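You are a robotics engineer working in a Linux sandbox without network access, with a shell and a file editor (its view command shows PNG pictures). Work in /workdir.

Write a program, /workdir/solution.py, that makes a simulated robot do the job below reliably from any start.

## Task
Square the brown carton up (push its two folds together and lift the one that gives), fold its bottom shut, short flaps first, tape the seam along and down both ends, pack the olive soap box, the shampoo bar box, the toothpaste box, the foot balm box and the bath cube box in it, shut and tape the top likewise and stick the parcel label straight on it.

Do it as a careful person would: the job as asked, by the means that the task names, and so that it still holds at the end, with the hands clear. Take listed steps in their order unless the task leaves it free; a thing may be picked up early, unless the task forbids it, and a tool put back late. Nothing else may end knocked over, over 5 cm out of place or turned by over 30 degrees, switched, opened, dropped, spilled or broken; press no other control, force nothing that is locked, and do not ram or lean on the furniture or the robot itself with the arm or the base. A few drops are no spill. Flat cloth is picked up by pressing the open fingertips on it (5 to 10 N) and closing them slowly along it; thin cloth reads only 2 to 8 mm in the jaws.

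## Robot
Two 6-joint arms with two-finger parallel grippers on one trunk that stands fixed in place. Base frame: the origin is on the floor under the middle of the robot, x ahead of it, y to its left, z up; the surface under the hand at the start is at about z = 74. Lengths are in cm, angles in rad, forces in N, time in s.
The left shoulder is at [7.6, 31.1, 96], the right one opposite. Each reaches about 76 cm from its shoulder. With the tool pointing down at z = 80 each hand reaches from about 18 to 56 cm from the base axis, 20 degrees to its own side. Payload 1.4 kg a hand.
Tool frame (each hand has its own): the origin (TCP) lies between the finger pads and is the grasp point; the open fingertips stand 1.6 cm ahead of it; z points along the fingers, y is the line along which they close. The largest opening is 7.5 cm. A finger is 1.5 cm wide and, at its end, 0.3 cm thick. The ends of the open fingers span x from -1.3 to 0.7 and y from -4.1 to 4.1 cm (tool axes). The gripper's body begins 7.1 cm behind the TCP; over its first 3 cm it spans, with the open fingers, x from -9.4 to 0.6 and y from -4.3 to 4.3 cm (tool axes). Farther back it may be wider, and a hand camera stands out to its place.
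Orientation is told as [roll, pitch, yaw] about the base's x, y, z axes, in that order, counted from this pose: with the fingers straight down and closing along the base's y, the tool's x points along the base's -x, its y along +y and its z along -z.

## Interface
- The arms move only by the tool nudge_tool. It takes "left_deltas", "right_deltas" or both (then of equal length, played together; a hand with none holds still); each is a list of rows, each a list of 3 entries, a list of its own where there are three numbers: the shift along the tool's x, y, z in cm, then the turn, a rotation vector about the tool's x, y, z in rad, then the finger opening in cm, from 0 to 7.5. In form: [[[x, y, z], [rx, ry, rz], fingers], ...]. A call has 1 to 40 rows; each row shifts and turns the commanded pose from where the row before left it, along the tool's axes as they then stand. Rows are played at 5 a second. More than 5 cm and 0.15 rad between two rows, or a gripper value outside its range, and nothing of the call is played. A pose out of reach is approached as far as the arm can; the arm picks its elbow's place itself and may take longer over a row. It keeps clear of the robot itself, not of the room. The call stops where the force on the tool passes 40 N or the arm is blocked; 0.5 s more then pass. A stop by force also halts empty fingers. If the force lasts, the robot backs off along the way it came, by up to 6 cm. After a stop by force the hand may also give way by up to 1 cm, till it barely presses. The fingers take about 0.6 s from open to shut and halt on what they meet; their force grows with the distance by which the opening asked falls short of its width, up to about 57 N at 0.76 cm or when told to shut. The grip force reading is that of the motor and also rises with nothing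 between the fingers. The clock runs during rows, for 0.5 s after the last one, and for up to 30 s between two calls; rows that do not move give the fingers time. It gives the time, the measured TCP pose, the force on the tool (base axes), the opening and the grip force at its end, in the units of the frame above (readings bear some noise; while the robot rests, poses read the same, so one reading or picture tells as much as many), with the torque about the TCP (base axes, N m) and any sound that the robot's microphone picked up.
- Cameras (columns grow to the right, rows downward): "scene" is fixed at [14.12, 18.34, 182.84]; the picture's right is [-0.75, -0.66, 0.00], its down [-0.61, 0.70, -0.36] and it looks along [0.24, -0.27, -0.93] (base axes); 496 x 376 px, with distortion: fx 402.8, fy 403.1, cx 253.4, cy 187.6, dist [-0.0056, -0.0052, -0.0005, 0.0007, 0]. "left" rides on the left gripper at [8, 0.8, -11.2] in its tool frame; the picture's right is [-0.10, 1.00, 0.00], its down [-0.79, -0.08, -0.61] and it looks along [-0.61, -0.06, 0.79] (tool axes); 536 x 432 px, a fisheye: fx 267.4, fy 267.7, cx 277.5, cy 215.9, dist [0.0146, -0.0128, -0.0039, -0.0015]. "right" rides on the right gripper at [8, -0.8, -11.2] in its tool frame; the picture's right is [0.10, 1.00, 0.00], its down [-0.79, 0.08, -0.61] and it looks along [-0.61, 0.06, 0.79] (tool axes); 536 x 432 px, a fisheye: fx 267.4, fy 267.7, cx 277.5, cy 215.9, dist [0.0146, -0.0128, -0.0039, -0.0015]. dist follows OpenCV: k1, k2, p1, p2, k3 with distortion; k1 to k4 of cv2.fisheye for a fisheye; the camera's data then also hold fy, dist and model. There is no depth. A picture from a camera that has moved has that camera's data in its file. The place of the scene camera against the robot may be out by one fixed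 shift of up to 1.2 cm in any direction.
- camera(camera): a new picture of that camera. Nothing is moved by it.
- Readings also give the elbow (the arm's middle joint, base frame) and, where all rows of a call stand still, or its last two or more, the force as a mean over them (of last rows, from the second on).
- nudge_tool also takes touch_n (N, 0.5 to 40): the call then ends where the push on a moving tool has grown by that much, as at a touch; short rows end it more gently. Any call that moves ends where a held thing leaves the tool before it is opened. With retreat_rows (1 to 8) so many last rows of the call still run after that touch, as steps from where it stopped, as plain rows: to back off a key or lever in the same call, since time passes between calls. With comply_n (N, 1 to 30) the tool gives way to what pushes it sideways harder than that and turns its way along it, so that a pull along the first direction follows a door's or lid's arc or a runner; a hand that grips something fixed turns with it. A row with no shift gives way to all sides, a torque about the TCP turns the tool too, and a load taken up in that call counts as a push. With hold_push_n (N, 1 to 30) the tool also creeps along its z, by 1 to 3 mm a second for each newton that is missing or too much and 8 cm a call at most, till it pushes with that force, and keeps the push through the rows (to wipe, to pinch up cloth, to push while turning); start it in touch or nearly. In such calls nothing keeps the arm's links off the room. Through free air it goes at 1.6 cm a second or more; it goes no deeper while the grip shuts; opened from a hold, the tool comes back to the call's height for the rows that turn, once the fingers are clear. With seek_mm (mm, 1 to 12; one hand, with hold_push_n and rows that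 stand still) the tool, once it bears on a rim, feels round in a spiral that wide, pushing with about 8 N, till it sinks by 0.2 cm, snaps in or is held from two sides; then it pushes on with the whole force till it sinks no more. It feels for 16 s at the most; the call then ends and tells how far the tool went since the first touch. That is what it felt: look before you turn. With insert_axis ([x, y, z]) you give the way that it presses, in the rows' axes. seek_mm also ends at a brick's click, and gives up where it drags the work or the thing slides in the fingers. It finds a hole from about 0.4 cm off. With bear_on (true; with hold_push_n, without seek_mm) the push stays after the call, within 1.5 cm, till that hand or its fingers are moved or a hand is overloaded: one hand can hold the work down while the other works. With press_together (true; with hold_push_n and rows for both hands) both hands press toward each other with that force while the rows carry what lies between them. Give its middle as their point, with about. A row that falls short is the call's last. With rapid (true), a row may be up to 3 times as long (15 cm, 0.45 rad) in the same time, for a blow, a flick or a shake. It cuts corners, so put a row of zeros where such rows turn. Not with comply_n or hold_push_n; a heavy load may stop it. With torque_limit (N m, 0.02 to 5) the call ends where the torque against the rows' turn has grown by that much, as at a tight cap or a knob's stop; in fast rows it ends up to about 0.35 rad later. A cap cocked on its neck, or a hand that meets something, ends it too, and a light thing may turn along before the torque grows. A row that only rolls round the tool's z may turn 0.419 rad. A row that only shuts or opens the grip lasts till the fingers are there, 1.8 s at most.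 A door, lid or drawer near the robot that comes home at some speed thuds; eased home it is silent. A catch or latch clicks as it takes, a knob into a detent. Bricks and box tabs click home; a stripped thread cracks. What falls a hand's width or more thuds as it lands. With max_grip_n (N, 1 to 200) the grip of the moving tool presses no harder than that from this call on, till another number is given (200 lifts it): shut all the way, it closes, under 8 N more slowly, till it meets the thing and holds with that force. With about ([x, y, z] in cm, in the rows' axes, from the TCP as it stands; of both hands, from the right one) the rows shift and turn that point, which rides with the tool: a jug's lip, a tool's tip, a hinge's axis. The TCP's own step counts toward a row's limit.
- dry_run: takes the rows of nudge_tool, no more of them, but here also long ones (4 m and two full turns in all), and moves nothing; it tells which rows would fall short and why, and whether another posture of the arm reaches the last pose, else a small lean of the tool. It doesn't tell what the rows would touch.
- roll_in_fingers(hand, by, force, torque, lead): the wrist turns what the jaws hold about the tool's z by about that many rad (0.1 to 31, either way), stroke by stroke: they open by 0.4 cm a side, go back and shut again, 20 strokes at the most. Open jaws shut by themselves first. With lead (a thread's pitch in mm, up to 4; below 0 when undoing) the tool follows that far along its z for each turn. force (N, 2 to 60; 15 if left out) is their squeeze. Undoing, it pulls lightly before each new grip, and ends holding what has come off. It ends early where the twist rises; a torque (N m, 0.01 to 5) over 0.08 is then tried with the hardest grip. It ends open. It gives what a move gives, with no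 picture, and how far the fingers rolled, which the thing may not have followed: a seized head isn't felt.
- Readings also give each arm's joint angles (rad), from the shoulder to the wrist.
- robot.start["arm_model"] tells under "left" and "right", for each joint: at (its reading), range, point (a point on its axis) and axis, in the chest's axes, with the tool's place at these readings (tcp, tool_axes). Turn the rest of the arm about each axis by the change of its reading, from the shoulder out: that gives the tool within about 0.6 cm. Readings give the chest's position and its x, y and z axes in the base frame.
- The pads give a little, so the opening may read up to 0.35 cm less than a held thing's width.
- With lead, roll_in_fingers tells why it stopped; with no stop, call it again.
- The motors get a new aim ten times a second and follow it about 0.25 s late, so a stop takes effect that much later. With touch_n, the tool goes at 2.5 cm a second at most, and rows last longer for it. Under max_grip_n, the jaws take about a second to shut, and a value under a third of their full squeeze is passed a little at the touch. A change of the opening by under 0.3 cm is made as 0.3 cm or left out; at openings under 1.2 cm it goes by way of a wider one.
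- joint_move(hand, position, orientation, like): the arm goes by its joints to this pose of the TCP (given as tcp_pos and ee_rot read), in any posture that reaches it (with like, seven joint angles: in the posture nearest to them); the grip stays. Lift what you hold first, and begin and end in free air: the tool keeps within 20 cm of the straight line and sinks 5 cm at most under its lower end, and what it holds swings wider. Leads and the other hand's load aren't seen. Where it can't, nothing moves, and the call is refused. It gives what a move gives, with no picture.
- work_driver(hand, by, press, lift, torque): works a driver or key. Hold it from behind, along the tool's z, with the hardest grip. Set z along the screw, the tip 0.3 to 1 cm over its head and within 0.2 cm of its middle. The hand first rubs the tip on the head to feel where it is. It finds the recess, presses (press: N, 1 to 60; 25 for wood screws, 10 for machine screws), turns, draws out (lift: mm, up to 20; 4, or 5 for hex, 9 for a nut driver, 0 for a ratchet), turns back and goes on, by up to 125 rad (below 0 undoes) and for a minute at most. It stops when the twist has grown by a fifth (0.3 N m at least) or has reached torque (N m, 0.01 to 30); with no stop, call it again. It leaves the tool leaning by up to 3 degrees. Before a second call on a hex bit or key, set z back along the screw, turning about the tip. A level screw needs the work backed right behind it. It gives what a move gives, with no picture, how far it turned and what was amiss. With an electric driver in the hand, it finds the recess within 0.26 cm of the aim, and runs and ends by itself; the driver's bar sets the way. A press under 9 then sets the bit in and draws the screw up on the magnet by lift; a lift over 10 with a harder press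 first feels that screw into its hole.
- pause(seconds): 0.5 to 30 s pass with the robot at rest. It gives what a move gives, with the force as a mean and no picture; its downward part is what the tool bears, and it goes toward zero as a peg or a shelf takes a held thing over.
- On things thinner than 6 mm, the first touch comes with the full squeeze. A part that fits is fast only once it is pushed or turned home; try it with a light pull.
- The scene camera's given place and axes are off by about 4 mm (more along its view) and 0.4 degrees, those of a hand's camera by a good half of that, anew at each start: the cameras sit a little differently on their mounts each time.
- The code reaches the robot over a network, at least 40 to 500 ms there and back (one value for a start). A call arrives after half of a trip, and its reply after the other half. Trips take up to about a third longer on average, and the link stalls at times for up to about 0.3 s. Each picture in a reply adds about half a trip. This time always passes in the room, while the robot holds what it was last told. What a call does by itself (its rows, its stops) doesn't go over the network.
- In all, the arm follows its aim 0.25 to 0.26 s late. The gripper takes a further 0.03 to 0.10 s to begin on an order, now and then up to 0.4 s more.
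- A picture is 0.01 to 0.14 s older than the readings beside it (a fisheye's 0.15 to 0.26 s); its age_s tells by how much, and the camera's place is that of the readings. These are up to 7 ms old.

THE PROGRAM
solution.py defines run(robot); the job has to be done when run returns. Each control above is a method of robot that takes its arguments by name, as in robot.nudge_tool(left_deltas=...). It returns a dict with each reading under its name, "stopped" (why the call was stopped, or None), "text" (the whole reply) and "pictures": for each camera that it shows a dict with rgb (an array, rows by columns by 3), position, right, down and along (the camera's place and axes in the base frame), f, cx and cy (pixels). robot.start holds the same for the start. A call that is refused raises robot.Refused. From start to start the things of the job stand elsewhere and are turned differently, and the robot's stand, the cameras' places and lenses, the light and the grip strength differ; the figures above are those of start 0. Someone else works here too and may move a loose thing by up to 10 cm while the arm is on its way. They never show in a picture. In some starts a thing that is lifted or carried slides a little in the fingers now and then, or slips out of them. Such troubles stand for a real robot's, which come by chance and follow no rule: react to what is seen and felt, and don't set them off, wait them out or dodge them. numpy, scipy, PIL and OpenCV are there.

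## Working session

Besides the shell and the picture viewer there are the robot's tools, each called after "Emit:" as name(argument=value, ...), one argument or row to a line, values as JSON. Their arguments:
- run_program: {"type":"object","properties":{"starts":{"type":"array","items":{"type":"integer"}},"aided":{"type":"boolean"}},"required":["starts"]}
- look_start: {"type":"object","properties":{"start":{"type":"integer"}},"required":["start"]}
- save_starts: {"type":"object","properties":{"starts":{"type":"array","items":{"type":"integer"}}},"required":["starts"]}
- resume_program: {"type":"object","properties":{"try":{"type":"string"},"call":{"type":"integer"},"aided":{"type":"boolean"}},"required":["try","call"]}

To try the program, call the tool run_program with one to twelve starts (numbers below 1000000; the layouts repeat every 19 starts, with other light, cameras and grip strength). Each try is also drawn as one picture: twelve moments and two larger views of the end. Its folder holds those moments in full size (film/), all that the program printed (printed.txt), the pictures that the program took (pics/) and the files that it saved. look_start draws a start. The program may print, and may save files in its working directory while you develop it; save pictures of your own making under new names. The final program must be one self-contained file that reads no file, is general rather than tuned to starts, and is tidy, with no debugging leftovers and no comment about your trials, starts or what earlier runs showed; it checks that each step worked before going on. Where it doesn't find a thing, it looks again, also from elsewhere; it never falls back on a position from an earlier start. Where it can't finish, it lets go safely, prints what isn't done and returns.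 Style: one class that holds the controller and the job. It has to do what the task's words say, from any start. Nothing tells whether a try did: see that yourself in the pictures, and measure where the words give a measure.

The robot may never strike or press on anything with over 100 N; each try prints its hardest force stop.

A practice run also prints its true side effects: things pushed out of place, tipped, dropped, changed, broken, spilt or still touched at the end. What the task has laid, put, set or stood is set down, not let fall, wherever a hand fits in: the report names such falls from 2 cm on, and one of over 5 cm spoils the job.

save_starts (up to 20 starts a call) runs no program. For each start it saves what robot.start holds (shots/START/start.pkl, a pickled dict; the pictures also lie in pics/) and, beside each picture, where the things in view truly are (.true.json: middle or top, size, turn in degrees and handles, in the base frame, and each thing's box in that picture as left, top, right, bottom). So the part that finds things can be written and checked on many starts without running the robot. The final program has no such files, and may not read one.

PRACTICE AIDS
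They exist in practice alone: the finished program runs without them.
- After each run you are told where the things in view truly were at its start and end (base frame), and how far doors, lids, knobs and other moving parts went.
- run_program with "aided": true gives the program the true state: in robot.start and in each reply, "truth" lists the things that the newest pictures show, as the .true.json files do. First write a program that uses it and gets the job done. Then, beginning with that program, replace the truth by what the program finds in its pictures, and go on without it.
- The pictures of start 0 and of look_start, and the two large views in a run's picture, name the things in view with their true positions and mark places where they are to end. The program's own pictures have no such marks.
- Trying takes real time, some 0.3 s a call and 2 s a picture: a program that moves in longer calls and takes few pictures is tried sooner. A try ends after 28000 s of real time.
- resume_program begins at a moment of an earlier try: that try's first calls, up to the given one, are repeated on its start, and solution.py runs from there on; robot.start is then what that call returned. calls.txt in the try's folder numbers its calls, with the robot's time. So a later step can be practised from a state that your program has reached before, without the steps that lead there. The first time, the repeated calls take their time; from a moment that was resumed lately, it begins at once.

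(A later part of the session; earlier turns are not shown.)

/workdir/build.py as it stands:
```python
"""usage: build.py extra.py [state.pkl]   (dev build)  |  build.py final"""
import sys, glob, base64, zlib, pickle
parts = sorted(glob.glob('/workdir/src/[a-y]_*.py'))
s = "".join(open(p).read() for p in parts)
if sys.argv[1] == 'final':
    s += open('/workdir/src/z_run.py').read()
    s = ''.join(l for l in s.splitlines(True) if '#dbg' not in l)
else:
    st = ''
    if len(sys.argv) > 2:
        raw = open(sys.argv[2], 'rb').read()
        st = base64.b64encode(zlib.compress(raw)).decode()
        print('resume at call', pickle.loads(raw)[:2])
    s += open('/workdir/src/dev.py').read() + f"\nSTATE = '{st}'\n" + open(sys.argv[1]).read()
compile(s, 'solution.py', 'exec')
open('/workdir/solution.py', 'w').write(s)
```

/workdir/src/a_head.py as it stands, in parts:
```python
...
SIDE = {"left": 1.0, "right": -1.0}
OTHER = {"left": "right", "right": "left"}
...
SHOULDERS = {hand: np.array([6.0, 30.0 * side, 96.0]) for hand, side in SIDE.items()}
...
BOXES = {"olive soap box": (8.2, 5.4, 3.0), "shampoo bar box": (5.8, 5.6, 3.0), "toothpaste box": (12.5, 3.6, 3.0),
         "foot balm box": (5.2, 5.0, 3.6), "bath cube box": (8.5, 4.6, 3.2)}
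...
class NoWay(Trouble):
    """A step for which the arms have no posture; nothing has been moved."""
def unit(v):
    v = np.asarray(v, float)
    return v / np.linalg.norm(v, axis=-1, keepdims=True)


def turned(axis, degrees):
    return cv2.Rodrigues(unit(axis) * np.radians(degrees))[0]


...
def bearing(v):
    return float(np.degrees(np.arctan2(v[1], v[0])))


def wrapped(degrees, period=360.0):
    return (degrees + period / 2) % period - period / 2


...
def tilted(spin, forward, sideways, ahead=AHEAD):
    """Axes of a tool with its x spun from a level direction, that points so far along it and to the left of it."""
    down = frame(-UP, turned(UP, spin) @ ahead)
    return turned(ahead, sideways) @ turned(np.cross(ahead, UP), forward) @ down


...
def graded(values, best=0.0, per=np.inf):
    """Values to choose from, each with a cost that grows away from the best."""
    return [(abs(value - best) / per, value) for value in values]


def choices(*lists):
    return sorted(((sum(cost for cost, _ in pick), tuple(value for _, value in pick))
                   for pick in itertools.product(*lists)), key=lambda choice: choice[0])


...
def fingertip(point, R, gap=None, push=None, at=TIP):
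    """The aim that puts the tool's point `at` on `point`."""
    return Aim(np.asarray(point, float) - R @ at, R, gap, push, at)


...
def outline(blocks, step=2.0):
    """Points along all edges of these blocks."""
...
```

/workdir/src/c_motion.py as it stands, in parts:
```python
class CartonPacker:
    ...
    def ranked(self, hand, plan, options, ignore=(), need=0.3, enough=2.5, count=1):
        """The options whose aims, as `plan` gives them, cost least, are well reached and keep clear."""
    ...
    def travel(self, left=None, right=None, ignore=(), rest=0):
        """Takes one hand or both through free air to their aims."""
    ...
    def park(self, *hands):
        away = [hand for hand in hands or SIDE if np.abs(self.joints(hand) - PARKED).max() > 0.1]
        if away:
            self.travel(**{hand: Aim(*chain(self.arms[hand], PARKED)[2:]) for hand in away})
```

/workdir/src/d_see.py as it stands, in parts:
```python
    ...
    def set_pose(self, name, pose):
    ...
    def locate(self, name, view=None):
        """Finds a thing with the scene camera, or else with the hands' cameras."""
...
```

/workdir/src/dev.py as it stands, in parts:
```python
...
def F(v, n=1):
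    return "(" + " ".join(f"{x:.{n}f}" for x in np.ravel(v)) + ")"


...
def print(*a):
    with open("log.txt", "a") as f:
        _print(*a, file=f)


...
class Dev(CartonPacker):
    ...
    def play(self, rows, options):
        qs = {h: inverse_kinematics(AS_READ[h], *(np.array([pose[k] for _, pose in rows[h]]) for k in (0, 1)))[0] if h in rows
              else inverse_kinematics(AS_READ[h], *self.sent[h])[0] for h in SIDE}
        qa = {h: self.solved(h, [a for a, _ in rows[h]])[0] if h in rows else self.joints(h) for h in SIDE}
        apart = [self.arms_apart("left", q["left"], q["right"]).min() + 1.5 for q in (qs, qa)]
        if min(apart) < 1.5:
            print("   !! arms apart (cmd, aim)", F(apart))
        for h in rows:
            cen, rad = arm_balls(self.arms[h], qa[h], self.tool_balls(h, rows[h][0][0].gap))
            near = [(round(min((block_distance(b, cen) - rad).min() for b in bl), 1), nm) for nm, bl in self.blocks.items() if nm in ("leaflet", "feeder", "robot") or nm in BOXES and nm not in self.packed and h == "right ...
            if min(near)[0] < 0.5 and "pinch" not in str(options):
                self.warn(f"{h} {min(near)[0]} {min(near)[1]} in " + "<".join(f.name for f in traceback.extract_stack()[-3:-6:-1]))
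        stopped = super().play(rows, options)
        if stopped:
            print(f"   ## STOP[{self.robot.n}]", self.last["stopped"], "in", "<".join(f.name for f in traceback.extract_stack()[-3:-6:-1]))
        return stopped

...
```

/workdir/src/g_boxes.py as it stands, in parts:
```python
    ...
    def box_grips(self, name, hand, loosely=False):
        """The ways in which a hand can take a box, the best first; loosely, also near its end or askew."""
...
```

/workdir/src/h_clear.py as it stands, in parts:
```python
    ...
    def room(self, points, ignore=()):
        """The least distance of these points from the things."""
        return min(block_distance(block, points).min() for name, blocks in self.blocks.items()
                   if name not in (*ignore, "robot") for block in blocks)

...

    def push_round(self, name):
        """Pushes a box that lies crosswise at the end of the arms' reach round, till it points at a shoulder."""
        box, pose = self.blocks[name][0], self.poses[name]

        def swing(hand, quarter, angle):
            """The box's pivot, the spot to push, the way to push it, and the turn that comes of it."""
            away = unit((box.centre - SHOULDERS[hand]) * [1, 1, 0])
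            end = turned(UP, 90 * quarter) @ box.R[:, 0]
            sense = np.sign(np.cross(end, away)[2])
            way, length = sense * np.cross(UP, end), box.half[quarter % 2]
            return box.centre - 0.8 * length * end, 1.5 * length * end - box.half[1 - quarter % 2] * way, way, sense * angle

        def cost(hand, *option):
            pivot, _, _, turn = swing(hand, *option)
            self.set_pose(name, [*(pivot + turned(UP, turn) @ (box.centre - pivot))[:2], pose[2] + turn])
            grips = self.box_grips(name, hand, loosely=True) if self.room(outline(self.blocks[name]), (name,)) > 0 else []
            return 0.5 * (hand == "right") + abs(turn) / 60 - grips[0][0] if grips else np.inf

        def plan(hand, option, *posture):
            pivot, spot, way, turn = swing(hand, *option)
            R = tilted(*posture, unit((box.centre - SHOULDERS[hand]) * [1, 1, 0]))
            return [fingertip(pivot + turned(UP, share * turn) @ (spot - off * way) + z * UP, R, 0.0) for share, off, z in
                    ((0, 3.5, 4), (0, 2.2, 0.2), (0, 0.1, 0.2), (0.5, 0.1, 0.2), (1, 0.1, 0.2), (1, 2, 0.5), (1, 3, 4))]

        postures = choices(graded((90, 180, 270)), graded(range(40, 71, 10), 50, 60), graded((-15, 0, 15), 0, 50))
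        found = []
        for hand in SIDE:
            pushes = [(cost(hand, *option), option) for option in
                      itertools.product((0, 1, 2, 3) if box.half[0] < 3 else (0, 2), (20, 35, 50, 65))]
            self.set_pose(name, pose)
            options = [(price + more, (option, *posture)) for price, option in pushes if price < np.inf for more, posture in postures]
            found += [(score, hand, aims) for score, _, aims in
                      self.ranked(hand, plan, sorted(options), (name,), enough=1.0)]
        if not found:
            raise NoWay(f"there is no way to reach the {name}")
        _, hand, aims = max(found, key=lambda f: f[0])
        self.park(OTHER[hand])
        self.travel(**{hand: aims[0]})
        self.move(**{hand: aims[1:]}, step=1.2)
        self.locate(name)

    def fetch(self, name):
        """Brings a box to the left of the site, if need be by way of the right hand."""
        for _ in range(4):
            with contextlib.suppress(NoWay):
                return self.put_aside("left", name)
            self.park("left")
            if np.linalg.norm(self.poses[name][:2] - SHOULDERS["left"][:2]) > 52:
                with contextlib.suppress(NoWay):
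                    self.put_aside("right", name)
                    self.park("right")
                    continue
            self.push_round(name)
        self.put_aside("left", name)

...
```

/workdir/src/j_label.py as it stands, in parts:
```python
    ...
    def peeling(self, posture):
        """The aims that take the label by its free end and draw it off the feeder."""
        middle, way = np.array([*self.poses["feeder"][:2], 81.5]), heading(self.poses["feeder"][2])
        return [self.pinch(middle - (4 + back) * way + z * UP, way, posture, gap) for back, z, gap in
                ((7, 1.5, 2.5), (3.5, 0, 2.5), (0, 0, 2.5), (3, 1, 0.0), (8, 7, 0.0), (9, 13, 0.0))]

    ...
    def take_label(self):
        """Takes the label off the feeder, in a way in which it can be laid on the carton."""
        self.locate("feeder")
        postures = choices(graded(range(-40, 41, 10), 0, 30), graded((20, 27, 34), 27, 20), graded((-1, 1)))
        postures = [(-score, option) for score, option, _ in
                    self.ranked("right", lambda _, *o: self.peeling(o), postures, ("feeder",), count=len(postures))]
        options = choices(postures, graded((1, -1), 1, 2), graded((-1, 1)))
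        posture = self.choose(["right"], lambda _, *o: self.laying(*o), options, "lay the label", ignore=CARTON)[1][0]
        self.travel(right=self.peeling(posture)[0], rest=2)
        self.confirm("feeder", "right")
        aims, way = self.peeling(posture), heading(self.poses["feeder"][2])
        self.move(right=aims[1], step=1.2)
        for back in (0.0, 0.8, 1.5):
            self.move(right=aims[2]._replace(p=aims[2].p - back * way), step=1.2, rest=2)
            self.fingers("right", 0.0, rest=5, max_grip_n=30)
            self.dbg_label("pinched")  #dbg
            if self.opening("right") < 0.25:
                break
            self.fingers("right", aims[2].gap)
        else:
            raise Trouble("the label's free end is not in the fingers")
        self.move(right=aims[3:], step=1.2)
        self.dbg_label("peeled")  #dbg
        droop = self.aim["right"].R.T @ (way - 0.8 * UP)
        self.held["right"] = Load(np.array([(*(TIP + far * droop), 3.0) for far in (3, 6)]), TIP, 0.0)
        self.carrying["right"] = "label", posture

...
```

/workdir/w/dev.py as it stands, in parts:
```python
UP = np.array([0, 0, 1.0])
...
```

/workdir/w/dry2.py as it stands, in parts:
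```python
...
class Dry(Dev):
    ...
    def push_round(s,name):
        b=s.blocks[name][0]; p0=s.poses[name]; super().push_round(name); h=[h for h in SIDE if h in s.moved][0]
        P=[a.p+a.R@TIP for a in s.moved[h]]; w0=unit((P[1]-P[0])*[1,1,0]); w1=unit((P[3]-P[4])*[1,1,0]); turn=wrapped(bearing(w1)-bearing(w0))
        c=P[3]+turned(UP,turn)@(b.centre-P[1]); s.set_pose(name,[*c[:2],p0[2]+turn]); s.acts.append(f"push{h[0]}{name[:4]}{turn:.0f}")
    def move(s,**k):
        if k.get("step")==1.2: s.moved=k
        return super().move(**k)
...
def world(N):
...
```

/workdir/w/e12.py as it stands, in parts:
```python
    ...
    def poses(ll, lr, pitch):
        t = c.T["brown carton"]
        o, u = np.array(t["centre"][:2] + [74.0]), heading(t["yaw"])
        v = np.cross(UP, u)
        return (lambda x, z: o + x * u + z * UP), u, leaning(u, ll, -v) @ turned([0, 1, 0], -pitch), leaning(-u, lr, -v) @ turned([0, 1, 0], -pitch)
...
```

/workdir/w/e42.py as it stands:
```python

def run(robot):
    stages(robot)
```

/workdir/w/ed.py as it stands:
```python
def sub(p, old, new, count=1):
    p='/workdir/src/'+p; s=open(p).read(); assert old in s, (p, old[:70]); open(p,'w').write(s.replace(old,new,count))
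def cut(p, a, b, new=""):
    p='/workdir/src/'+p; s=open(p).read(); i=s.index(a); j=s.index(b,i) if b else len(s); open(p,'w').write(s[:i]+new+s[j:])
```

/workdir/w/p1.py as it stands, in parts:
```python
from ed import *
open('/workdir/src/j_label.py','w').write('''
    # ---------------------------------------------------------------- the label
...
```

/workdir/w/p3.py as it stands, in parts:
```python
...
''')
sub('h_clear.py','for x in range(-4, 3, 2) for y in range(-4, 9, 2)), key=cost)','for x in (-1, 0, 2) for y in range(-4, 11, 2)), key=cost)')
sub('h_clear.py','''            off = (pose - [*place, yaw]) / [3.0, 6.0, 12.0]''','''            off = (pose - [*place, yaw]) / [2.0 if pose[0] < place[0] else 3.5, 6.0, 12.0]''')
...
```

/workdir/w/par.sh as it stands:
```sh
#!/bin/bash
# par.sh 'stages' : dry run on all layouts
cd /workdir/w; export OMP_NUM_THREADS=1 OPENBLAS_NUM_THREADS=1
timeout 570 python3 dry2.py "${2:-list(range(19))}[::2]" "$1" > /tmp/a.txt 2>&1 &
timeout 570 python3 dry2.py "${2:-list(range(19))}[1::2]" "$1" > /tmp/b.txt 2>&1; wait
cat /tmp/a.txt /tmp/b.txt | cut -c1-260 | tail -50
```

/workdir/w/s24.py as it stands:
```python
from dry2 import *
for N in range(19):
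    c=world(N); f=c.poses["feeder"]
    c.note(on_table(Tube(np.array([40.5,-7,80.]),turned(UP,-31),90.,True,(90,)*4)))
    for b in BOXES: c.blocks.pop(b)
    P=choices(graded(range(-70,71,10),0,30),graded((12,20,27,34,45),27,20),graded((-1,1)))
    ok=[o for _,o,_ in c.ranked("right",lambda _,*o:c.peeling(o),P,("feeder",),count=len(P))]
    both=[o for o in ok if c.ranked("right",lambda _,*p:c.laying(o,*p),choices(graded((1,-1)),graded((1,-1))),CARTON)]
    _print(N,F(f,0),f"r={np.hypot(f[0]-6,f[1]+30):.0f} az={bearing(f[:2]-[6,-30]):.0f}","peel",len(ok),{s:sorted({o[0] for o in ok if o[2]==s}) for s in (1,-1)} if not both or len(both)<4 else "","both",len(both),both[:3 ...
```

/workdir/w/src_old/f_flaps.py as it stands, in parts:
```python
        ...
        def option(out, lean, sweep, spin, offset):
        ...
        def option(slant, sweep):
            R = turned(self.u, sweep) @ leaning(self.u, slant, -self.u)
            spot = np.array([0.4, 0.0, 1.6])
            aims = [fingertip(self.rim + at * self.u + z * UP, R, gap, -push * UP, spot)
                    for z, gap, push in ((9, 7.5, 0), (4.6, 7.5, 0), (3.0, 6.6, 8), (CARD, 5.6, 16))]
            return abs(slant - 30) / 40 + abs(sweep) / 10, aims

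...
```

```bash
cd /workdir/w; sed -i 's/_print(/print(/' s24.py; python3 s24.py 2>&1 | grep -v "no truth" | cut -c1-200
```

```text
0 (64 -34 -8) r=58 az=-4 peel 78  both 21 [(0, 27, -1), (10, 27, -1), (0, 34, -1)]
1 (59 -37 6) r=53 az=-7 peel 50  both 15 [(0, 34, -1), (0, 27, -1), (-10, 34, -1)]
2 (66 -25 0) r=60 az=5 peel 28  both 10 [(30, 27, -1), (40, 34, -1), (40, 27, -1)]
3 (60 -31 -24) r=54 az=-1 peel 33  both 8 [(40, 27, -1), (40, 34, -1), (30, 27, -1)]
4 (62 -35 -1) r=56 az=-5 peel 54  both 17 [(0, 27, -1), (10, 27, -1), (0, 34, -1)]
5 (72 -41 28) r=67 az=-9 peel 36  both 10 [(-50, 27, 1), (-50, 34, 1), (-60, 27, 1)]
6 (72 -36 -16) r=66 az=-6 peel 74  both 20 [(0, 27, -1), (10, 27, -1), (0, 34, -1)]
7 (56 -30 0) r=50 az=0 peel 34  both 15 [(0, 27, -1), (10, 27, -1), (0, 34, -1)]
8 (65 -36 27) r=59 az=-6 peel 59  both 12 [(-50, 27, 1), (-50, 34, 1), (-60, 27, 1)]
9 (69 -32 24) r=63 az=-2 peel 70  both 19 [(0, 27, -1), (-10, 34, -1), (0, 34, -1)]
10 (71 -40 0) r=66 az=-9 peel 85  both 30 [(0, 27, -1), (0, 34, -1), (-10, 34, -1)]
11 (66 -27 -5) r=60 az=3 peel 29  both 11 [(30, 27, -1), (30, 34, -1), (40, 34, -1)]
12 (59 -33 3) r=53 az=-3 peel 39  both 15 [(0, 27, -1), (10, 27, -1), (0, 34, -1)]
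13 (68 -33 -21) r=63 az=-3 peel 57  both 20 [(0, 27, -1), (0, 34, -1), (-10, 34, -1)]
14 (63 -35 -3) r=57 az=-5 peel 57  both 21 [(0, 27, -1), (10, 27, -1), (0, 34, -1)]
15 (28 -47 -59) r=28 az=-37 peel 1 {1: [], -1: [-30]} both 0 []
16 (74 -28 -12) r=69 az=2 peel 87  both 23 [(0, 27, -1), (10, 27, -1), (0, 34, -1)]
17 (66 -35 0) r=60 az=-5 peel 68  both 25 [(0, 27, -1), (10, 27, -1), (0, 34, -1)]
18 (51 -45 0) r=47 az=-18 peel 56  both 14 [(0, 27, -1), (0, 34, -1), (-10, 34, -1)]
```

```bash
cd /workdir/w; cat > /tmp/p.py <<'EOF'
from ed import *
f='j_label.py'
sub(f,'''        postures = choices(graded(range(-40, 41, 10), 0, 30), graded((20, 27, 34), 27, 20), graded((-1, 1)))
        postures = [(-score, option) for score, option, _ in
                    self.ranked("right", lambda _, *o: self.peeling(o), postures, ("feeder",), count=len(postures))]
''','''        del self.blocks["feeder"][1:]
        postures = choices(graded(range(-60, 61, 10), 0, 40), graded((20, 27, 34), 27, 20), graded((-1, 1)))
        postures = [(-score, option) for score, option, _ in
                    self.ranked("right", lambda _, *o: self.peeling(o), postures, need=-0.1, enough=1.0, count=len(postures))]
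''')
EOF
PYTHONPATH=.:$PYTHONPATH python3 /tmp/p.py; cat > s25.py <<'EOF'
from dry2 import *
N=int(sys.argv[1]); c=world(N)
for k,v in c.poses.items(): print(k,F(v,0),*[f"{h[0]} r={np.linalg.norm(v[:2]-SHOULDERS[h][:2]):.0f} al={wrapped(v[2]-bearing(v[:2]-SHOULDERS[h][:2]),180):.0f}" for h in SIDE])
EOF
python3 s25.py 16;python3 s25.py 15; ./par.sh "note(on_table(Tube(np.array([40.5,-7,80.]),turned(UP,-31),90.,True,(90,)*4)));blocks.update({b:[] for b in BOXES});stick_label()" 2>&1 | grep -v "no truth" | cut -c1-120
```

```text
   (no truth for gun )
feeder (74 -28 -12) l r=90 al=28 r r=69 al=-14
gun (52 -47 10) l r=90 al=69 r r=49 al=30
flat (51 0 -79) l r=54 al=-45 r r=54 al=67
olive soap box (67 32 117) l r=61 al=-65 r r=87 al=72
shampoo bar box (42 42 -154) l r=38 al=7 r r=81 al=-38
toothpaste box (71 17 75) l r=66 al=86 r r=80 al=39
foot balm box (37 22 -80) l r=32 al=-66 r r=61 al=41
bath cube box (47 28 -98) l r=41 al=84 r r=71 al=27
leaflet (80 10 2) l r=76 al=17 r r=84 al=-27
feeder (28 -47 -59) l r=80 al=15 r r=28 al=-22
gun (4 -56 -54) l r=86 al=37 r r=26 al=41
flat (20 -24 -129) l r=56 al=-53 r r=15 al=28
olive soap box (63 -17 -175) l r=74 al=45 r r=58 al=-8
shampoo bar box (39 9 115) l r=39 al=-33 r r=51 al=65
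toothpaste box (50 3 -65) l r=51 al=-34 r r=55 al=78
foot balm box (69 -4 -19) l r=72 al=10 r r=68 al=-41
bath cube box (43 -8 92) l r=53 al=-42 r r=43 al=62
leaflet (54 -39 -45) l r=84 al=10 r r=49 al=-34
Traceback (most recent call last):
  File "/workdir/w/dry2.py", line 77, in <module>
    for st in (ALL if sys.argv[2]=="all" else sys.argv[2]).split(";"): eval("c."+st)
                                                                       ~~~~^^^^^^^^^
  File "<string>", line 1, in <module>
  File "<string>", line 2298, in stick_label
  File "/workdir/w/dry2.py", line 30, in take_label
    def take_label(s): s.w=0; super().take_label()
                              ~~~~~~~~~~~~~~~~~~^^
  File "<string>", line 2096, in take_label
  File "<string>", line 902, in travel
  File "/workdir/w/dry2.py", line 53, in move
    return super().move(**k)
           ~~~~~~~~~~~~^^^^^
  File "<string>", line 688, in move
  File "<string>", line 2394, in play
ValueError: min() iterable argument is empty
Traceback (most recent call last):
  File "/workdir/w/dry2.py", line 77, in <module>
    for st in (ALL if sys.argv[2]=="all" else sys.argv[2]).split(";"): eval("c."+st)
                                                                       ~~~~^^^^^^^^^
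  File "<string>", line 1, in <module>
  File "<string>", line 2298, in stick_label
  File "/workdir/w/dry2.py", line 30, in take_label
    def take_label(s): s.w=0; super().take_label()
                              ~~~~~~~~~~~~~~~~~~^^
  File "<string>", line 2096, in take_label
  File "<string>", line 902, in travel
  File "/workdir/w/dry2.py", line 53, in move
    return super().move(**k)
           ~~~~~~~~~~~~^^^^^
  File "<string>", line 688, in move
  File "<string>", line 2394, in play
ValueError: min() iterable argument is empty
```

```bash
cd /workdir/w; cat > /tmp/p.py <<'EOF'
from ed import *
f='h_clear.py'
cut(f,'    def push_round(','    def fetch(','''    def push_round(self, name):
        """Turns a box that lies crosswise at the end of the arms' reach till it points at a shoulder: one of its ends
        is pushed away, or drawn nearer with the fingers hooked over it."""
        box, pose = self.blocks[name][0], self.poses[name]

        def away(hand):
            return unit((box.centre - SHOULDERS[hand]) * [1, 1, 0])

        def swing(hand, quarter, angle):
            """The box's pivot, the spot to push, the way to push it, and the turn that comes of it."""
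            end = turned(UP, 90 * quarter) @ box.R[:, 0]
            turn = angle * np.sign(np.cross(end, away(hand))[2])
            way, length = np.sign(turn) * np.cross(UP, end), box.half[quarter % 2]
            return box.centre - 0.8 * length * end, 1.5 * length * end - box.half[1 - quarter % 2] * way, way, turn

        def cost(hand, *option):
            pivot, _, _, turn = swing(hand, *option)
            self.set_pose(name, [*(pivot + turned(UP, turn) @ (box.centre - pivot))[:2], pose[2] + turn])
            grips = self.box_grips(name, hand, loosely=True) if self.room(outline(self.blocks[name]), (name,)) > 0 else []
            self.set_pose(name, pose)
            return 0.5 * (hand == "right") + (option[1] < 0) + abs(turn) / 100 - grips[0][0] if grips else np.inf

        def plan(hand, option, *posture):
            pivot, spot, way, turn = swing(hand, *option)
            R = tilted(*posture, away(hand))
            steps = (((0, 3.5, 4), (0, 2.2, 0.2), (0, 0.1, 0.2), (0.5, 0.1, 0.2), (1, 0.1, 0.2), (1, 2, 0.5), (1, 3, 4))
                     if option[1] > 0 else ((0, 0, 4), (0, 1.4, 2), (0, 1.4, 0.2), (0.5, 1.6, 0), (1, 1.6, 0), (1, 2, 2), (1, 2, 4)))
            return [fingertip(pivot + turned(UP, share * turn) @ (spot - off * way) + z * UP, R, 0.0) for share, off, z in steps]

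        pushing = choices(graded((90, 180, 270)), graded(range(40, 71, 10), 50, 60), graded((-15, 0, 15), 0, 50))
        hooking = choices(graded((180,)), graded(range(35, 56, 5), 35, 30), graded((0,)))
        found = []
        for hand in SIDE:
            swings = itertools.product((0, 1, 2, 3) if box.half[0] < 3 else (0, 2), (-50, -35, 20, 35, 50, 65))
            options = [(price + more, (option, *posture)) for option in swings if (price := cost(hand, *option)) < np.inf
                       for more, posture in (pushing if option[1] > 0 else hooking)]
            found += [(score, hand, aims) for score, _, aims in self.ranked(hand, plan, sorted(options), (name,), enough=1.0)]
        if not found:
            raise NoWay(f"there is no way to reach the {name}")
        _, hand, aims = max(found, key=lambda f: f[0])
        self.park(OTHER[hand])
        self.travel(**{hand: aims[0]})
        self.move(**{hand: aims[1:]}, step=1.2)
        self.locate(name)

''')
sub('dev.py','for nm, bl in self.blocks.items() if nm in ("leaflet"','for nm, bl in self.blocks.items() if bl and nm in ("leaflet"')
sub('dev.py','"robot") or nm in BOXES and','"robot") or bl and nm in BOXES and')
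s=open('/workdir/w/dry2.py').read()
s=s.replace("w0=unit((P[1]-P[0])*[1,1,0]); w1=unit((P[3]-P[4])*[1,1,0]); turn=wrapped(bearing(w1)-bearing(w0))","turn=2*wrapped(bearing(P[3]-P[2])-bearing(P[2]-P[1]))")
open('/workdir/w/dry2.py','w').write(s)
EOF
PYTHONPATH=.:$PYTHONPATH python3 /tmp/p.py; ./par.sh "make_room()" "[9,10,16,17]" | grep -v "no truth";  ./par.sh "note(on_table(Tube(np.array([40.5,-7,80.]),turned(UP,-31),90.,True,(90,)*4)));blocks.update({b:[] for b in BOXES});stick_label()" 2>&1 | grep -v "no truth" | cut -c1-100
```

```text
9 ok gun(47 -49 12)(47 -49 27) l:sham pushloliv-35 l:oliv [l 0.3 leaflet in move] flat(44 -11) t=98 calls=39 cpu=6
16 ok gun(52 -47 10)(52 -47 35) l:oliv pushltoot51 l:toot flat(44 -11) t=104 calls=39 cpu=5
10 ok gun(52 -47 10)(46 -47 30) l:sham l:foot [r -1.6 olive soap box in move] pushroliv-50 r:oliv [r -1.7 olive soap box in move] l:oliv flat(44 -11) t=140 calls=55 cpu=7
17 ok gun(48 -48 0)(45 -48 25) l:sham pushlbath-35 l:bath l:foot flat(44 -11) t=118 calls=47 cpu=5
0 ok t=55 calls=15 cpu=1
2 ok [r 0.4 feeder in move] t=56 calls=15 cpu=1
4 ok t=56 calls=15 cpu=1
6 ok t=55 calls=15 cpu=1
8 ok [r 0.2 feeder in move] t=55 calls=15 cpu=1
10 ok t=57 calls=15 cpu=1
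12 ok t=56 calls=15 cpu=1
14 ok t=55 calls=15 cpu=1
16 ok t=56 calls=15 cpu=1
18 ok t=55 calls=15 cpu=1
1 ok t=56 calls=15 cpu=1
3 ok [r 0.4 feeder in move] t=54 calls=15 cpu=1
5 ok [r 0.1 feeder in move] t=55 calls=15 cpu=1
7 ok t=56 calls=15 cpu=1
9 ok t=57 calls=15 cpu=1
11 ok [r 0.4 feeder in move] t=56 calls=15 cpu=1
13 ok t=55 calls=15 cpu=1
15 TROUBLE stick_label() there is no way to lay the label | choose < take_label < take_label < stick
17 ok t=56 calls=15 cpu=1
```

```bash
cd /workdir; python3 build.py w/e42.py && echo built
```

```text
built
```

Emit:
run_program(
  starts=[209,211,214,215,217,218,219,222,223,225,226,227],
  aided=true,
)

```text
start 209: the program ran to its end; ended at 1233 s after 488 calls; force stops 0; side effects: none; picture: runs/077_start209/film.png
truly, at the start (base frame, cm): brown carton middle [43.1, -16.4, 74.2], turned -109.0 degrees; olive soap box middle [33.4, 25.3, 75.5], turned 24.0 degrees; brown carton inside top [38.8, -14.9, 82.3], turned -109.0 degrees; shampoo bar box middle [60.9, 8.6, 75.5], turned 154.0 degrees; toothpaste box middle [61.5, 20.3, 75.5], turned -130.0 degrees; foot balm box middle [49.1, 17.6, 75.8], turned 49.0 degrees; bath cube box middle [47.0, 30.0, 75.6], turned -52.0 degrees; parcel label middle [63.9, -34.3, 81.5], turned -98.0 degrees; brown carton front bottom flap middle [34.4, -13.4, 74.2], turned to 0.0 degrees (shut 90.0, open 0.0); brown carton left bottom flap middle [35.9, -10.2, 74.8], turned to 0.0 degrees (shut 90.0, open 0.0); brown carton left wall middle [44.2, -13.0, 74.8], turned to 2.0 degrees (shut 90.0, open 0.0); brown carton back bottom flap middle [29.3, -28.6, 75.1], turned to 0.0 degrees (shut 90.0, open 0.0); brown carton back wall middle [37.9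, -31.5, 75.1], turned to 178.0 degrees (shut 90.0, open 0.0); brown carton left top flap middle [52.5, -15.9, 74.8], turned to 0.0 degrees (shut 90.0, open 0.0); brown carton right bottom flap middle [28.5, -32.0, 74.5], turned to -0.0 degrees (shut 90.0, open 0.0); brown carton front top flap middle [51.7, -19.3, 74.2], turned to 0.0 degrees (shut 90.0, open 0.0)
truly, at the end (base frame, cm): brown carton middle [44.3, -0.1, 79.2], turned -32.0 degrees; parcel label middle [42.4, -3.9, 84.5], turned -122.0 degrees
truly, parts that move: brown carton front bottom flap turns from 90 (shut) to 0 (open) degrees: 0 at the start, -12.3 to 90.6 on the way, 90 at the end; brown carton left bottom flap turns from 90 (shut) to 0 (open) degrees: 0 at the start, 0 to 162.5 on the way, 89.9 at the end; brown carton left wall turns from 90 (shut) to 0 (open) degrees: 2 at the start, 2 to 133.4 on the way, 88 at the end; brown carton back bottom flap turns from 90 (shut) to 0 (open) degrees: 0 at the start, -5.5 to 90.6 on the way, 90 at the end; brown carton back wall turns from 90 (shut) to 0 (open) degrees: 178 at the start, 46.6 to 178 on the way, 92 at the end; brown carton left top flap turns from 90 (shut) to 0 (open) degrees: 0 at the start, -0.7 to 161.8 on the way, 98.5 at the end; brown carton right bottom flap turns from 90 (shut) to 0 (open) degrees: -0 at the start, -0 to 161.4 on the way, 89.7 at the end; brown carton front top flap turns from 90 (shut) to 0 (open) degrees: 0 at the start, -1 to 90.6 on the way, 90.2 at the end
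done

start 211: the program ran to its end; ended at 703 s after 308 calls; force stops 0; side effects: none; picture: runs/077_start211/film.png
truly, at the start (base frame, cm): brown carton middle [44.0, 3.0, 74.2], turned -90.0 degrees; olive soap box middle [35.2, 26.6, 75.5], turned -101.0 degrees; brown carton inside top [39.5, 3.0, 82.3], turned -90.0 degrees; shampoo bar box middle [44.3, 42.5, 75.5], turned -156.0 degrees; toothpaste box middle [50.1, 30.3, 75.5], turned -177.0 degrees; foot balm box middle [47.8, 18.9, 75.8], turned -34.0 degrees; bath cube box middle [61.0, 40.5, 75.6], turned 54.0 degrees; parcel label middle [66.0, -25.0, 81.5], turned -90.0 degrees; blue tape gun middle [46.9, -38.6, 76.9], turned 10.0 degrees; brown carton right bottom flap middle [35.3, -16.5, 74.5], turned to -0.0 degrees (shut 90.0, open 0.0); brown carton back bottom flap middle [34.9, -13.0, 75.1], turned to 0.0 degrees (shut 90.0, open 0.0); brown carton right wall middle [44.0, -16.5, 74.5], turned to 2.0 degrees (shut 90.0, open 0.0); brown carton back wall middle [44.0, -13.0, 75.1], turned to 178.0 degrees (shut 90.0, open 0.0); brown carton back top flap middle [53.1, -13.0, 75.1], turned to 0.0 degrees (shut 90.0, open 0.0)
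truly, at the end (base frame, cm): brown carton middle [45.6, 6.2, 79.2], turned -42.0 degrees; olive soap box middle [45.9, 42.5, 75.5], turned 17.0 degrees; brown carton inside top [40.1, 0.2, 74.8], turned -42.0 degrees; shampoo bar box middle [48.1, -2.5, 76.3], turned 138.0 degrees; toothpaste box middle [50.1, 30.3, 75.5], turned -177.0 degrees; foot balm box middle [43.0, -7.3, 76.6], turned -43.0 degrees; bath cube box middle [61.0, 40.5, 75.6], turned 54.0 degrees; parcel label middle [66.0, -25.0, 81.5], turned -90.0 degrees
truly, parts that move: brown carton right bottom flap turns from 90 (shut) to 0 (open) degrees: -0 at the start, -0.1 to 161.7 on the way, 91.1 at the end; brown carton back bottom flap turns from 90 (shut) to 0 (open) degrees: 0 at the start, -6.2 to 91 on the way, 90.4 at the end; brown carton right wall turns from 90 (shut) to 0 (open) degrees: 2 at the start, 2 to 134.5 on the way, 88.2 at the end; brown carton back wall turns from 90 (shut) to 0 (open) degrees: 178 at the start, 45.5 to 178 on the way, 91.8 at the end; brown carton back top flap turns from 90 (shut) to 0 (open) degrees: 0 at the start, -6 to 1.3 on the way, -1 at the end; brown carton left wall turns from 90 (shut) to 0 (open) degrees: 2 at the start, 2 to 134.5 on the way, 88.2 at the end; brown carton left bottom flap turns from 90 (shut) to 0 (open) degrees: 0 at the start, -0.8 to 162 on the way, 95 at the end; brown carton front bottom flap turns from 90 (shut) to 0 (open) degrees: 0 at the start, -12.2 to 91 on the way, 90.4 at the end
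trouble turn 231 the carton's flap is not in the fingers
trouble turn 241 the carton's flap is not in the fingers
trouble p3 304 there is no way to pack the olive soap box
trouble p3 305 there is no way to take the carton by its flaps
trouble p3 306 there is no way to take the carton by its flaps
trouble p3 307 there is no way to take the carton by its flaps
trouble p3 308 there is no way to take the carton by its flaps
gave up p3

start 214: the program ran to its end; ended at 699 s after 289 calls; force stops 0; side effects: kit carton back is still touched; kit carton front top is still touched; picture: runs/077_start214/film.png
truly, at the start (base frame, cm): brown carton middle [44.0, -12.0, 74.2], turned -90.0 degrees; olive soap box middle [44.8, 6.3, 75.5], turned -65.0 degrees; brown carton inside top [39.5, -12.0, 82.3], turned -90.0 degrees; shampoo bar box middle [37.7, 28.2, 75.5], turned -122.0 degrees; toothpaste box middle [54.5, 16.3, 75.5], turned 179.0 degrees; foot balm box middle [66.4, 9.1, 75.8], turned 12.0 degrees; bath cube box middle [59.9, 25.6, 75.6], turned 12.0 degrees; parcel label middle [72.4, -41.0, 81.5], turned -62.0 degrees; brown carton front bottom flap middle [34.9, -12.0, 74.2], turned to 0.0 degrees (shut 90.0, open 0.0); brown carton left bottom flap middle [35.3, -8.5, 74.8], turned to 0.0 degrees (shut 90.0, open 0.0); brown carton back bottom flap middle [34.9, -28.0, 75.1], turned to 0.0 degrees (shut 90.0, open 0.0); brown carton left wall middle [44.0, -8.5, 74.8], turned to 2.0 degrees (shut 90.0, open 0.0); brown carton back wall middle [44.0, -28.0, 75.1], turned to 178.0 degrees (shut 90.0, open 0.0); brown carton left top flap middle [52.7, -8.5, 74.8], turned to 0.0 degrees (shut 90.0, open 0.0); brown carton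 front top flap middle [53.1, -12.0, 74.2], turned to 0.0 degrees (shut 90.0, open 0.0); brown carton back top flap middle [53.1, -28.0, 75.1], turned to 0.0 degrees (shut 90.0, open 0.0)
truly, at the end (base frame, cm): brown carton middle [36.0, -10.5, 79.2], turned -49.0 degrees; olive soap box middle [48.7, 37.2, 75.5], turned 9.0 degrees; brown carton inside top [29.8, -15.8, 74.8], turned -49.0 degrees; shampoo bar box middle [37.7, 28.2, 75.5], turned -122.0 degrees; toothpaste box middle [48.7, 28.1, 75.5], turned -153.0 degrees; foot balm box middle [60.7, 40.4, 75.8], turned -20.0 degrees; bath cube box middle [59.9, 25.6, 75.6], turned 12.0 degrees; parcel label middle [72.4, -41.0, 81.5], turned -62.0 degrees; brown carton front top flap middle [36.0, -10.6, 88.4], turned to 1.3 degrees (shut 90.0, open 0.0); brown carton left top flap middle [22.2, -7.0, 88.0], turned to -0.6 degrees (shut 90.0, open 0.0); brown carton right top flap middle [37.5, -24.7, 88.0], turned to 0.2 degrees (shut 90.0, open 0.0); brown carton back top flap middle [23.6, -21.2, 88.4], turned to -1.3 degrees (shut 90.0, open 0.0); brown carton left wall middle [22.2, -7.0, 79.2], turned to 90.0 degrees (shut 90.0, open 0.0); brown carton front bottom flap middle [32.9, -13.2, 74.2], turned to 90.6 degrees (shut 90.0, open 0.0); brown carton left bottom flap middle [24.8, -10.1, 75.0], turned to 95.6 degrees (shut 90.0, open 0.0); brown carton right wall middle [37.4, -24.7, 79.2], turned to 90.0 degrees (shut 90.0, open 0.0)
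truly, parts that move: brown carton front bottom flap turns from 90 (shut) to 0 (open) degrees: 0 at the start, -3.8 to 90.8 on the way, 90.6 at the end; brown carton left bottom flap turns from 90 (shut) to 0 (open) degrees: 0 at the start, 0 to 161.9 on the way, 95.6 at the end; brown carton back bottom flap turns from 90 (shut) to 0 (open) degrees: 0 at the start, -4.9 to 90.8 on the way, 90.7 at the end; brown carton left wall turns from 90 (shut) to 0 (open) degrees: 2 at the start, 2 to 133.5 on the way, 90 at the end; brown carton back wall turns from 90 (shut) to 0 (open) degrees: 178 at the start, 46.5 to 178 on the way, 90 at the end; brown carton left top flap turns from 90 (shut) to 0 (open) degrees: 0 at the start, -0.6 to 0 on the way, -0.6 at the end; brown carton front top flap turns from 90 (shut) to 0 (open) degrees: 0 at the start, -1.3 to 2.1 on the way, 1.3 at the end; brown carton back top flap turns from 90 (shut) to 0 (open) degrees: 0 at the start, -7.1 to 1 on the way, -1.3 at the end
trouble turn 249 the carton's flap is not in the fingers
trouble turn 259 the carton's flap is not in the fingers
trouble turn 269 the carton's flap is not in the fingers
trouble turn 279 the carton's flap is not in the fingers
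trouble turn 289 the carton's flap is not in the fingers
gave up turn

start 215: the program ran to its end; ended at 1488 s after 667 calls; force stops 0; side effects: none; picture: runs/077_start215/film.png
truly, at the start (base frame, cm): brown carton middle [47.4, -10.2, 74.2], turned -113.0 degrees; olive soap box middle [32.1, 18.6, 75.5], turned 82.0 degrees; brown carton inside top [43.3, -8.5, 82.3], turned -113.0 degrees; shampoo bar box middle [45.4, 20.6, 75.5], turned -57.0 degrees; toothpaste box middle [60.6, 16.3, 75.5], turned 8.0 degrees; foot balm box middle [68.0, -8.0, 75.8], turned 33.0 degrees; bath cube box middle [45.4, 34.0, 75.6], turned 52.0 degrees; parcel label middle [72.0, -36.4, 81.5], turned -106.0 degrees; blue tape gun middle [44.6, -49.2, 76.9], turned 7.0 degrees; brown carton right bottom flap middle [31.8, -24.8, 74.5], turned to -0.0 degrees (shut 90.0, open 0.0); brown carton right wall middle [39.9, -28.2, 74.5], turned to 2.0 degrees (shut 90.0, open 0.0); brown carton back bottom flap middle [32.8, -21.4, 75.1], turned to 0.0 degrees (shut 90.0, open 0.0); brown carton back wall middle [41.2, -24.9, 75.1], turned to 178.0 degrees (shut 90.0, open 0.0); brown carton back top flap middle [49.7, -28.5, 75.1], turned to 0.0 degrees (shut 90.0, open 0.0)
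truly, at the end (base frame, cm): brown carton middle [45.0, 0.1, 79.2], turned -33.0 degrees; parcel label middle [43.2, -4.5, 84.5], turned -123.0 degrees
truly, parts that move: brown carton right bottom flap turns from 90 (shut) to 0 (open) degrees: -0 at the start, -0.4 to 162.1 on the way, 89.7 at the end; brown carton right wall turns from 90 (shut) to 0 (open) degrees: 2 at the start, 2 to 91.3 on the way, 89 at the end; brown carton back bottom flap turns from 90 (shut) to 0 (open) degrees: 0 at the start, -5.2 to 90.8 on the way, 90 at the end; brown carton back wall turns from 90 (shut) to 0 (open) degrees: 178 at the start, 45 to 178 on the way, 91 at the end; brown carton back top flap turns from 90 (shut) to 0 (open) degrees: 0 at the start, -7 to 90.3 on the way, 90.2 at the end; brown carton left bottom flap turns from 90 (shut) to 0 (open) degrees: 0 at the start, -0.6 to 162.5 on the way, 90 at the end; brown carton front bottom flap turns from 90 (shut) to 0 (open) degrees: 0 at the start, -13.8 to 90.9 on the way, 90.1 at the end; brown carton left wall turns from 90 (shut) to 0 (open) degrees: 2 at the start, 2 to 135 on the way, 89 at the end
trouble room 75 the toothpaste box has slipped out of the fingers
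trouble room 86 the toothpaste box is not in the fingers
trouble tape1 236 the gun has slipped out of the fingers
trouble tape2 535 the tape does not lie along the seam and down both ends
done

start 217: the program ran to its end; ended at 1051 s after 402 calls; force stops 0; side effects: kit carton front top is still touched; picture: runs/077_start217/film.png
truly, at the start (base frame, cm): brown carton middle [29.3, -10.4, 74.2], turned -76.0 degrees; olive soap box middle [48.3, 12.2, 75.5], turned 81.0 degrees; brown carton inside top [25.0, -11.5, 82.3], turned -76.0 degrees; shampoo bar box middle [36.2, 12.4, 75.5], turned 173.0 degrees; toothpaste box middle [26.3, 24.8, 75.5], turned 5.0 degrees; foot balm box middle [52.6, -15.8, 75.8], turned 30.0 degrees; bath cube box middle [49.3, 26.1, 75.6], turned 54.0 degrees; parcel label middle [64.8, -35.9, 81.5], turned -63.0 degrees; blue tape gun middle [35.3, -45.3, 76.9], turned -2.0 degrees; brown carton right bottom flap middle [25.6, -31.4, 74.5], turned to -0.0 degrees (shut 90.0, open 0.0); brown carton right wall middle [34.0, -29.4, 74.5], turned to 2.0 degrees (shut 90.0, open 0.0); brown carton back bottom flap middle [24.3, -28.1, 75.1], turned to 0.0 degrees (shut 90.0, open 0.0); brown carton back wall middle [33.2, -25.9, 75.1], turned to 178.0 degrees (shut 90.0, open 0.0); brown carton right top flap middle [42.5, -27.2, 74.5], turned to -0.0 degrees (shut 90.0, open 0.0); brown carton back top flap middle [42.1, -23.7, 75.1], turned to 0.0 degrees (shut 90.0, open 0.0)
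truly, at the end (base frame, cm): brown carton middle [36.3, -6.6, 79.2], turned -42.0 degrees; brown carton inside top [30.8, -12.7, 74.8], turned -42.0 degrees; shampoo bar box middle [45.9, 42.2, 75.5], turned -163.0 degrees; toothpaste box middle [26.3, 24.8, 75.5], turned 5.0 degrees; foot balm box middle [38.8, 30.4, 75.8], turned 88.0 degrees; bath cube box middle [57.8, 25.3, 75.6], turned 52.0 degrees; parcel label middle [64.8, -35.9, 81.5], turned -63.0 degrees; brown carton front top flap middle [36.2, -6.7, 88.4], turned to 1.1 degrees (shut 90.0, open 0.0); brown carton left top flap middle [22.2, -5.0, 88.0], turned to -0.1 degrees (shut 90.0, open 0.0); brown carton right top flap middle [39.6, -20.6, 88.0], turned to -0.1 degrees (shut 90.0, open 0.0); brown carton back top flap middle [25.4, -19.0, 88.4], turned to -1.3 degrees (shut 90.0, open 0.0); brown carton front bottom flap middle [33.6, -9.6, 74.2], turned to 90.4 degrees (shut 90.0, open 0.0); brown carton left wall middle [22.2, -5.0, 79.2], turned to 89.1 degrees (shut 90.0, open 0.0); brown carton right wall middle [39.6, -20.6, 79.2], turned to 89.1 degrees (shut 90.0, open 0.0); brown carton left bottom flap middle [25.3, -7.6, 74.7], turned to 92.3 degrees (shut 90.0, open 0.0); brown carton right bottom flap middle [36.5, -17.9, 74.7], turned to 91.6 degrees (shut 90.0, open 0.0)
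truly, parts that move: brown carton right bottom flap turns from 90 (shut) to 0 (open) degrees: -0 at the start, -0.1 to 156.2 on the way, 91.6 at the end; brown carton right wall turns from 90 (shut) to 0 (open) degrees: 2 at the start, 2 to 133.4 on the way, 89.1 at the end; brown carton back bottom flap turns from 90 (shut) to 0 (open) degrees: 0 at the start, -4.7 to 90.6 on the way, 90.5 at the end; brown carton back wall turns from 90 (shut) to 0 (open) degrees: 178 at the start, 46.6 to 178 on the way, 90.9 at the end; brown carton right top flap turns from 90 (shut) to 0 (open) degrees: -0 at the start, -0.1 to -0 on the way, -0.1 at the end; brown carton back top flap turns from 90 (shut) to 0 (open) degrees: 0 at the start, -6.8 to 1.8 on the way, -1.3 at the end; brown carton left wall turns from 90 (shut) to 0 (open) degrees: 2 at the start, 2 to 133.4 on the way, 89.1 at the end; brown carton left bottom flap turns from 90 (shut) to 0 (open) degrees: 0 at the start, -0.3 to 157.5 on the way, 92.3 at the end
trouble open 140 the left arm does not reach far enough
trouble fold1 248 a long flap does not go down
trouble turn 362 the carton's flap is not in the fingers
trouble turn 372 the carton's flap is not in the fingers
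trouble turn 382 the carton's flap is not in the fingers
trouble turn 392 the carton's flap is not in the fingers
trouble turn 402 the carton's flap is not in the fingers
gave up turn

start 218: the program ran to its end; ended at 1132 s after 504 calls; force stops 0; side effects: none; picture: runs/077_start218/film.png
truly, at the start (base frame, cm): brown carton middle [43.5, -4.0, 74.2], turned -92.0 degrees; olive soap box middle [64.8, 28.6, 75.5], turned 84.0 degrees; brown carton inside top [39.1, -3.8, 82.3], turned -92.0 degrees; shampoo bar box middle [45.2, 16.5, 75.5], turned 61.0 degrees; toothpaste box middle [48.1, 35.6, 75.5], turned -96.0 degrees; foot balm box middle [54.1, 23.3, 75.8], turned -109.0 degrees; bath cube box middle [32.2, 35.6, 75.6], turned 62.0 degrees; parcel label middle [69.4, -31.8, 81.5], turned -66.0 degrees; blue tape gun middle [46.7, -48.6, 76.9], turned 11.0 degrees; brown carton right bottom flap middle [34.1, -23.2, 74.5], turned to -0.0 degrees (shut 90.0, open 0.0); brown carton back bottom flap middle [33.8, -19.6, 75.1], turned to 0.0 degrees (shut 90.0, open 0.0); brown carton left bottom flap middle [34.9, -0.2, 74.8], turned to 0.0 degrees (shut 90.0, open 0.0); brown carton back wall middle [42.9, -20.0, 75.1], turned to 178.0 degrees (shut 90.0, open 0.0); brown carton left wall middle [43.7, -0.5, 74.8], turned to 2.0 degrees (shut 90.0, open 0.0); brown carton front bottom flap middle [34.4, -3.7, 74.2], turned to 0.0 degrees (shut 90.0, open 0.0); brown carton back top flap middle [52.1, -20.3, 75.1], turned to 0.0 degrees (shut 90.0, open 0.0)
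truly, at the end (base frame, cm): brown carton middle [44.1, 0.3, 79.2], turned -32.0 degrees; parcel label middle [40.9, -4.2, 84.5], turned -123.0 degrees
truly, parts that move: brown carton right bottom flap turns from 90 (shut) to 0 (open) degrees: -0 at the start, -0 to 162.5 on the way, 89.8 at the end; brown carton back bottom flap turns from 90 (shut) to 0 (open) degrees: 0 at the start, -5.3 to 90.8 on the way, 90 at the end; brown carton left bottom flap turns from 90 (shut) to 0 (open) degrees: 0 at the start, -0.3 to 161.8 on the way, 90 at the end; brown carton back wall turns from 90 (shut) to 0 (open) degrees: 178 at the start, 47.3 to 178 on the way, 90.5 at the end; brown carton left wall turns from 90 (shut) to 0 (open) degrees: 2 at the start, 2 to 132.7 on the way, 89.5 at the end; brown carton front bottom flap turns from 90 (shut) to 0 (open) degrees: 0 at the start, -4.5 to 90.8 on the way, 90.1 at the end; brown carton back top flap turns from 90 (shut) to 0 (open) degrees: 0 at the start, -8.3 to 90.3 on the way, 90.2 at the end; brown carton left top flap turns from 90 (shut) to 0 (open) degrees: 0 at the start, -0.6 to 162.2 on the way, 98.6 at the end
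done

start 219: the program ran to its end; ended at 802 s after 321 calls; force stops 0; side effects: kit carton back bottom is still touched; kit carton front bottom is still touched; tape gun is still touched; picture: runs/077_start219/film.png
truly, at the start (base frame, cm): brown carton middle [49.0, -12.0, 74.2], turned -90.0 degrees; olive soap box middle [67.0, -5.3, 75.5], turned 80.0 degrees; brown carton inside top [44.5, -12.0, 82.3], turned -90.0 degrees; shampoo bar box middle [41.2, 14.7, 75.5], turned -173.0 degrees; toothpaste box middle [39.0, 27.4, 75.5], turned -172.0 degrees; foot balm box middle [71.0, 13.0, 75.8], turned 151.0 degrees; bath cube box middle [59.7, 20.7, 75.6], turned 161.0 degrees; parcel label middle [71.0, -40.0, 81.5], turned -90.0 degrees; brown carton front bottom flap middle [39.9, -12.0, 74.2], turned to 0.0 degrees (shut 90.0, open 0.0); brown carton left bottom flap middle [40.3, -8.5, 74.8], turned to 0.0 degrees (shut 90.0, open 0.0); brown carton back bottom flap middle [39.9, -28.0, 75.1], turned to 0.0 degrees (shut 90.0, open 0.0); brown carton left wall middle [49.0, -8.5, 74.8], turned to 2.0 degrees (shut 90.0, open 0.0); brown carton back wall middle [49.0, -28.0, 75.1], turned to 178.0 degrees (shut 90.0, open 0.0); brown carton left top flap middle [57.7, -8.5, 74.8], turned to 0.0 degrees (shut 90.0, open 0.0); brown carton front top flap middle [58.1, -12.0, 74.2], turned to 0.0 degrees (shut 90.0, open 0.0); brown carton back top flap middle [58.1, -28.0, 75.1], turned to 0.0 degrees (shut 90.0, open 0.0)
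truly, at the end (base frame, cm): brown carton middle [25.1, -5.1, 86.6], turned -46.0 degrees; olive soap box middle [50.6, 24.9, 75.5], turned -6.0 degrees; brown carton inside top [30.4, 0.5, 91.7], turned -46.0 degrees; shampoo bar box middle [45.1, 39.8, 75.5], turned -78.0 degrees; toothpaste box middle [39.0, 27.4, 75.5], turned -172.0 degrees; foot balm box middle [56.2, 34.0, 75.8], turned 174.0 degrees; bath cube box middle [59.7, 20.7, 75.6], turned 161.0 degrees; parcel label middle [71.0, -40.0, 81.5], turned -90.0 degrees; brown carton left bottom flap middle [25.1, 6.2, 90.7], turned to 97.5 degrees (shut 90.0, open 0.0); brown carton left wall middle [22.8, 9.1, 86.3], turned to 91.2 degrees (shut 90.0, open 0.0); blue tape gun middle [35.9, -11.7, 107.7], turned 157.0 degrees; brown carton back bottom flap middle [33.0, 3.7, 92.6], turned to 90.6 degrees (shut 90.0, open 0.0); brown carton front bottom flap middle [27.4, -2.3, 91.9], turned to 90.2 degrees (shut 90.0, open 0.0); brown carton back wall middle [36.6, 6.5, 88.0], turned to 88.8 degrees (shut 90.0, open 0.0); brown carton left top flap middle [23.9, 9.1, 77.6], turned to -0.5 degrees (shut 90.0, open 0.0); brown carton right bottom flap middle [35.6, -4.9, 92.0], turned to 98.3 degrees (shut 90.0, open 0.0)
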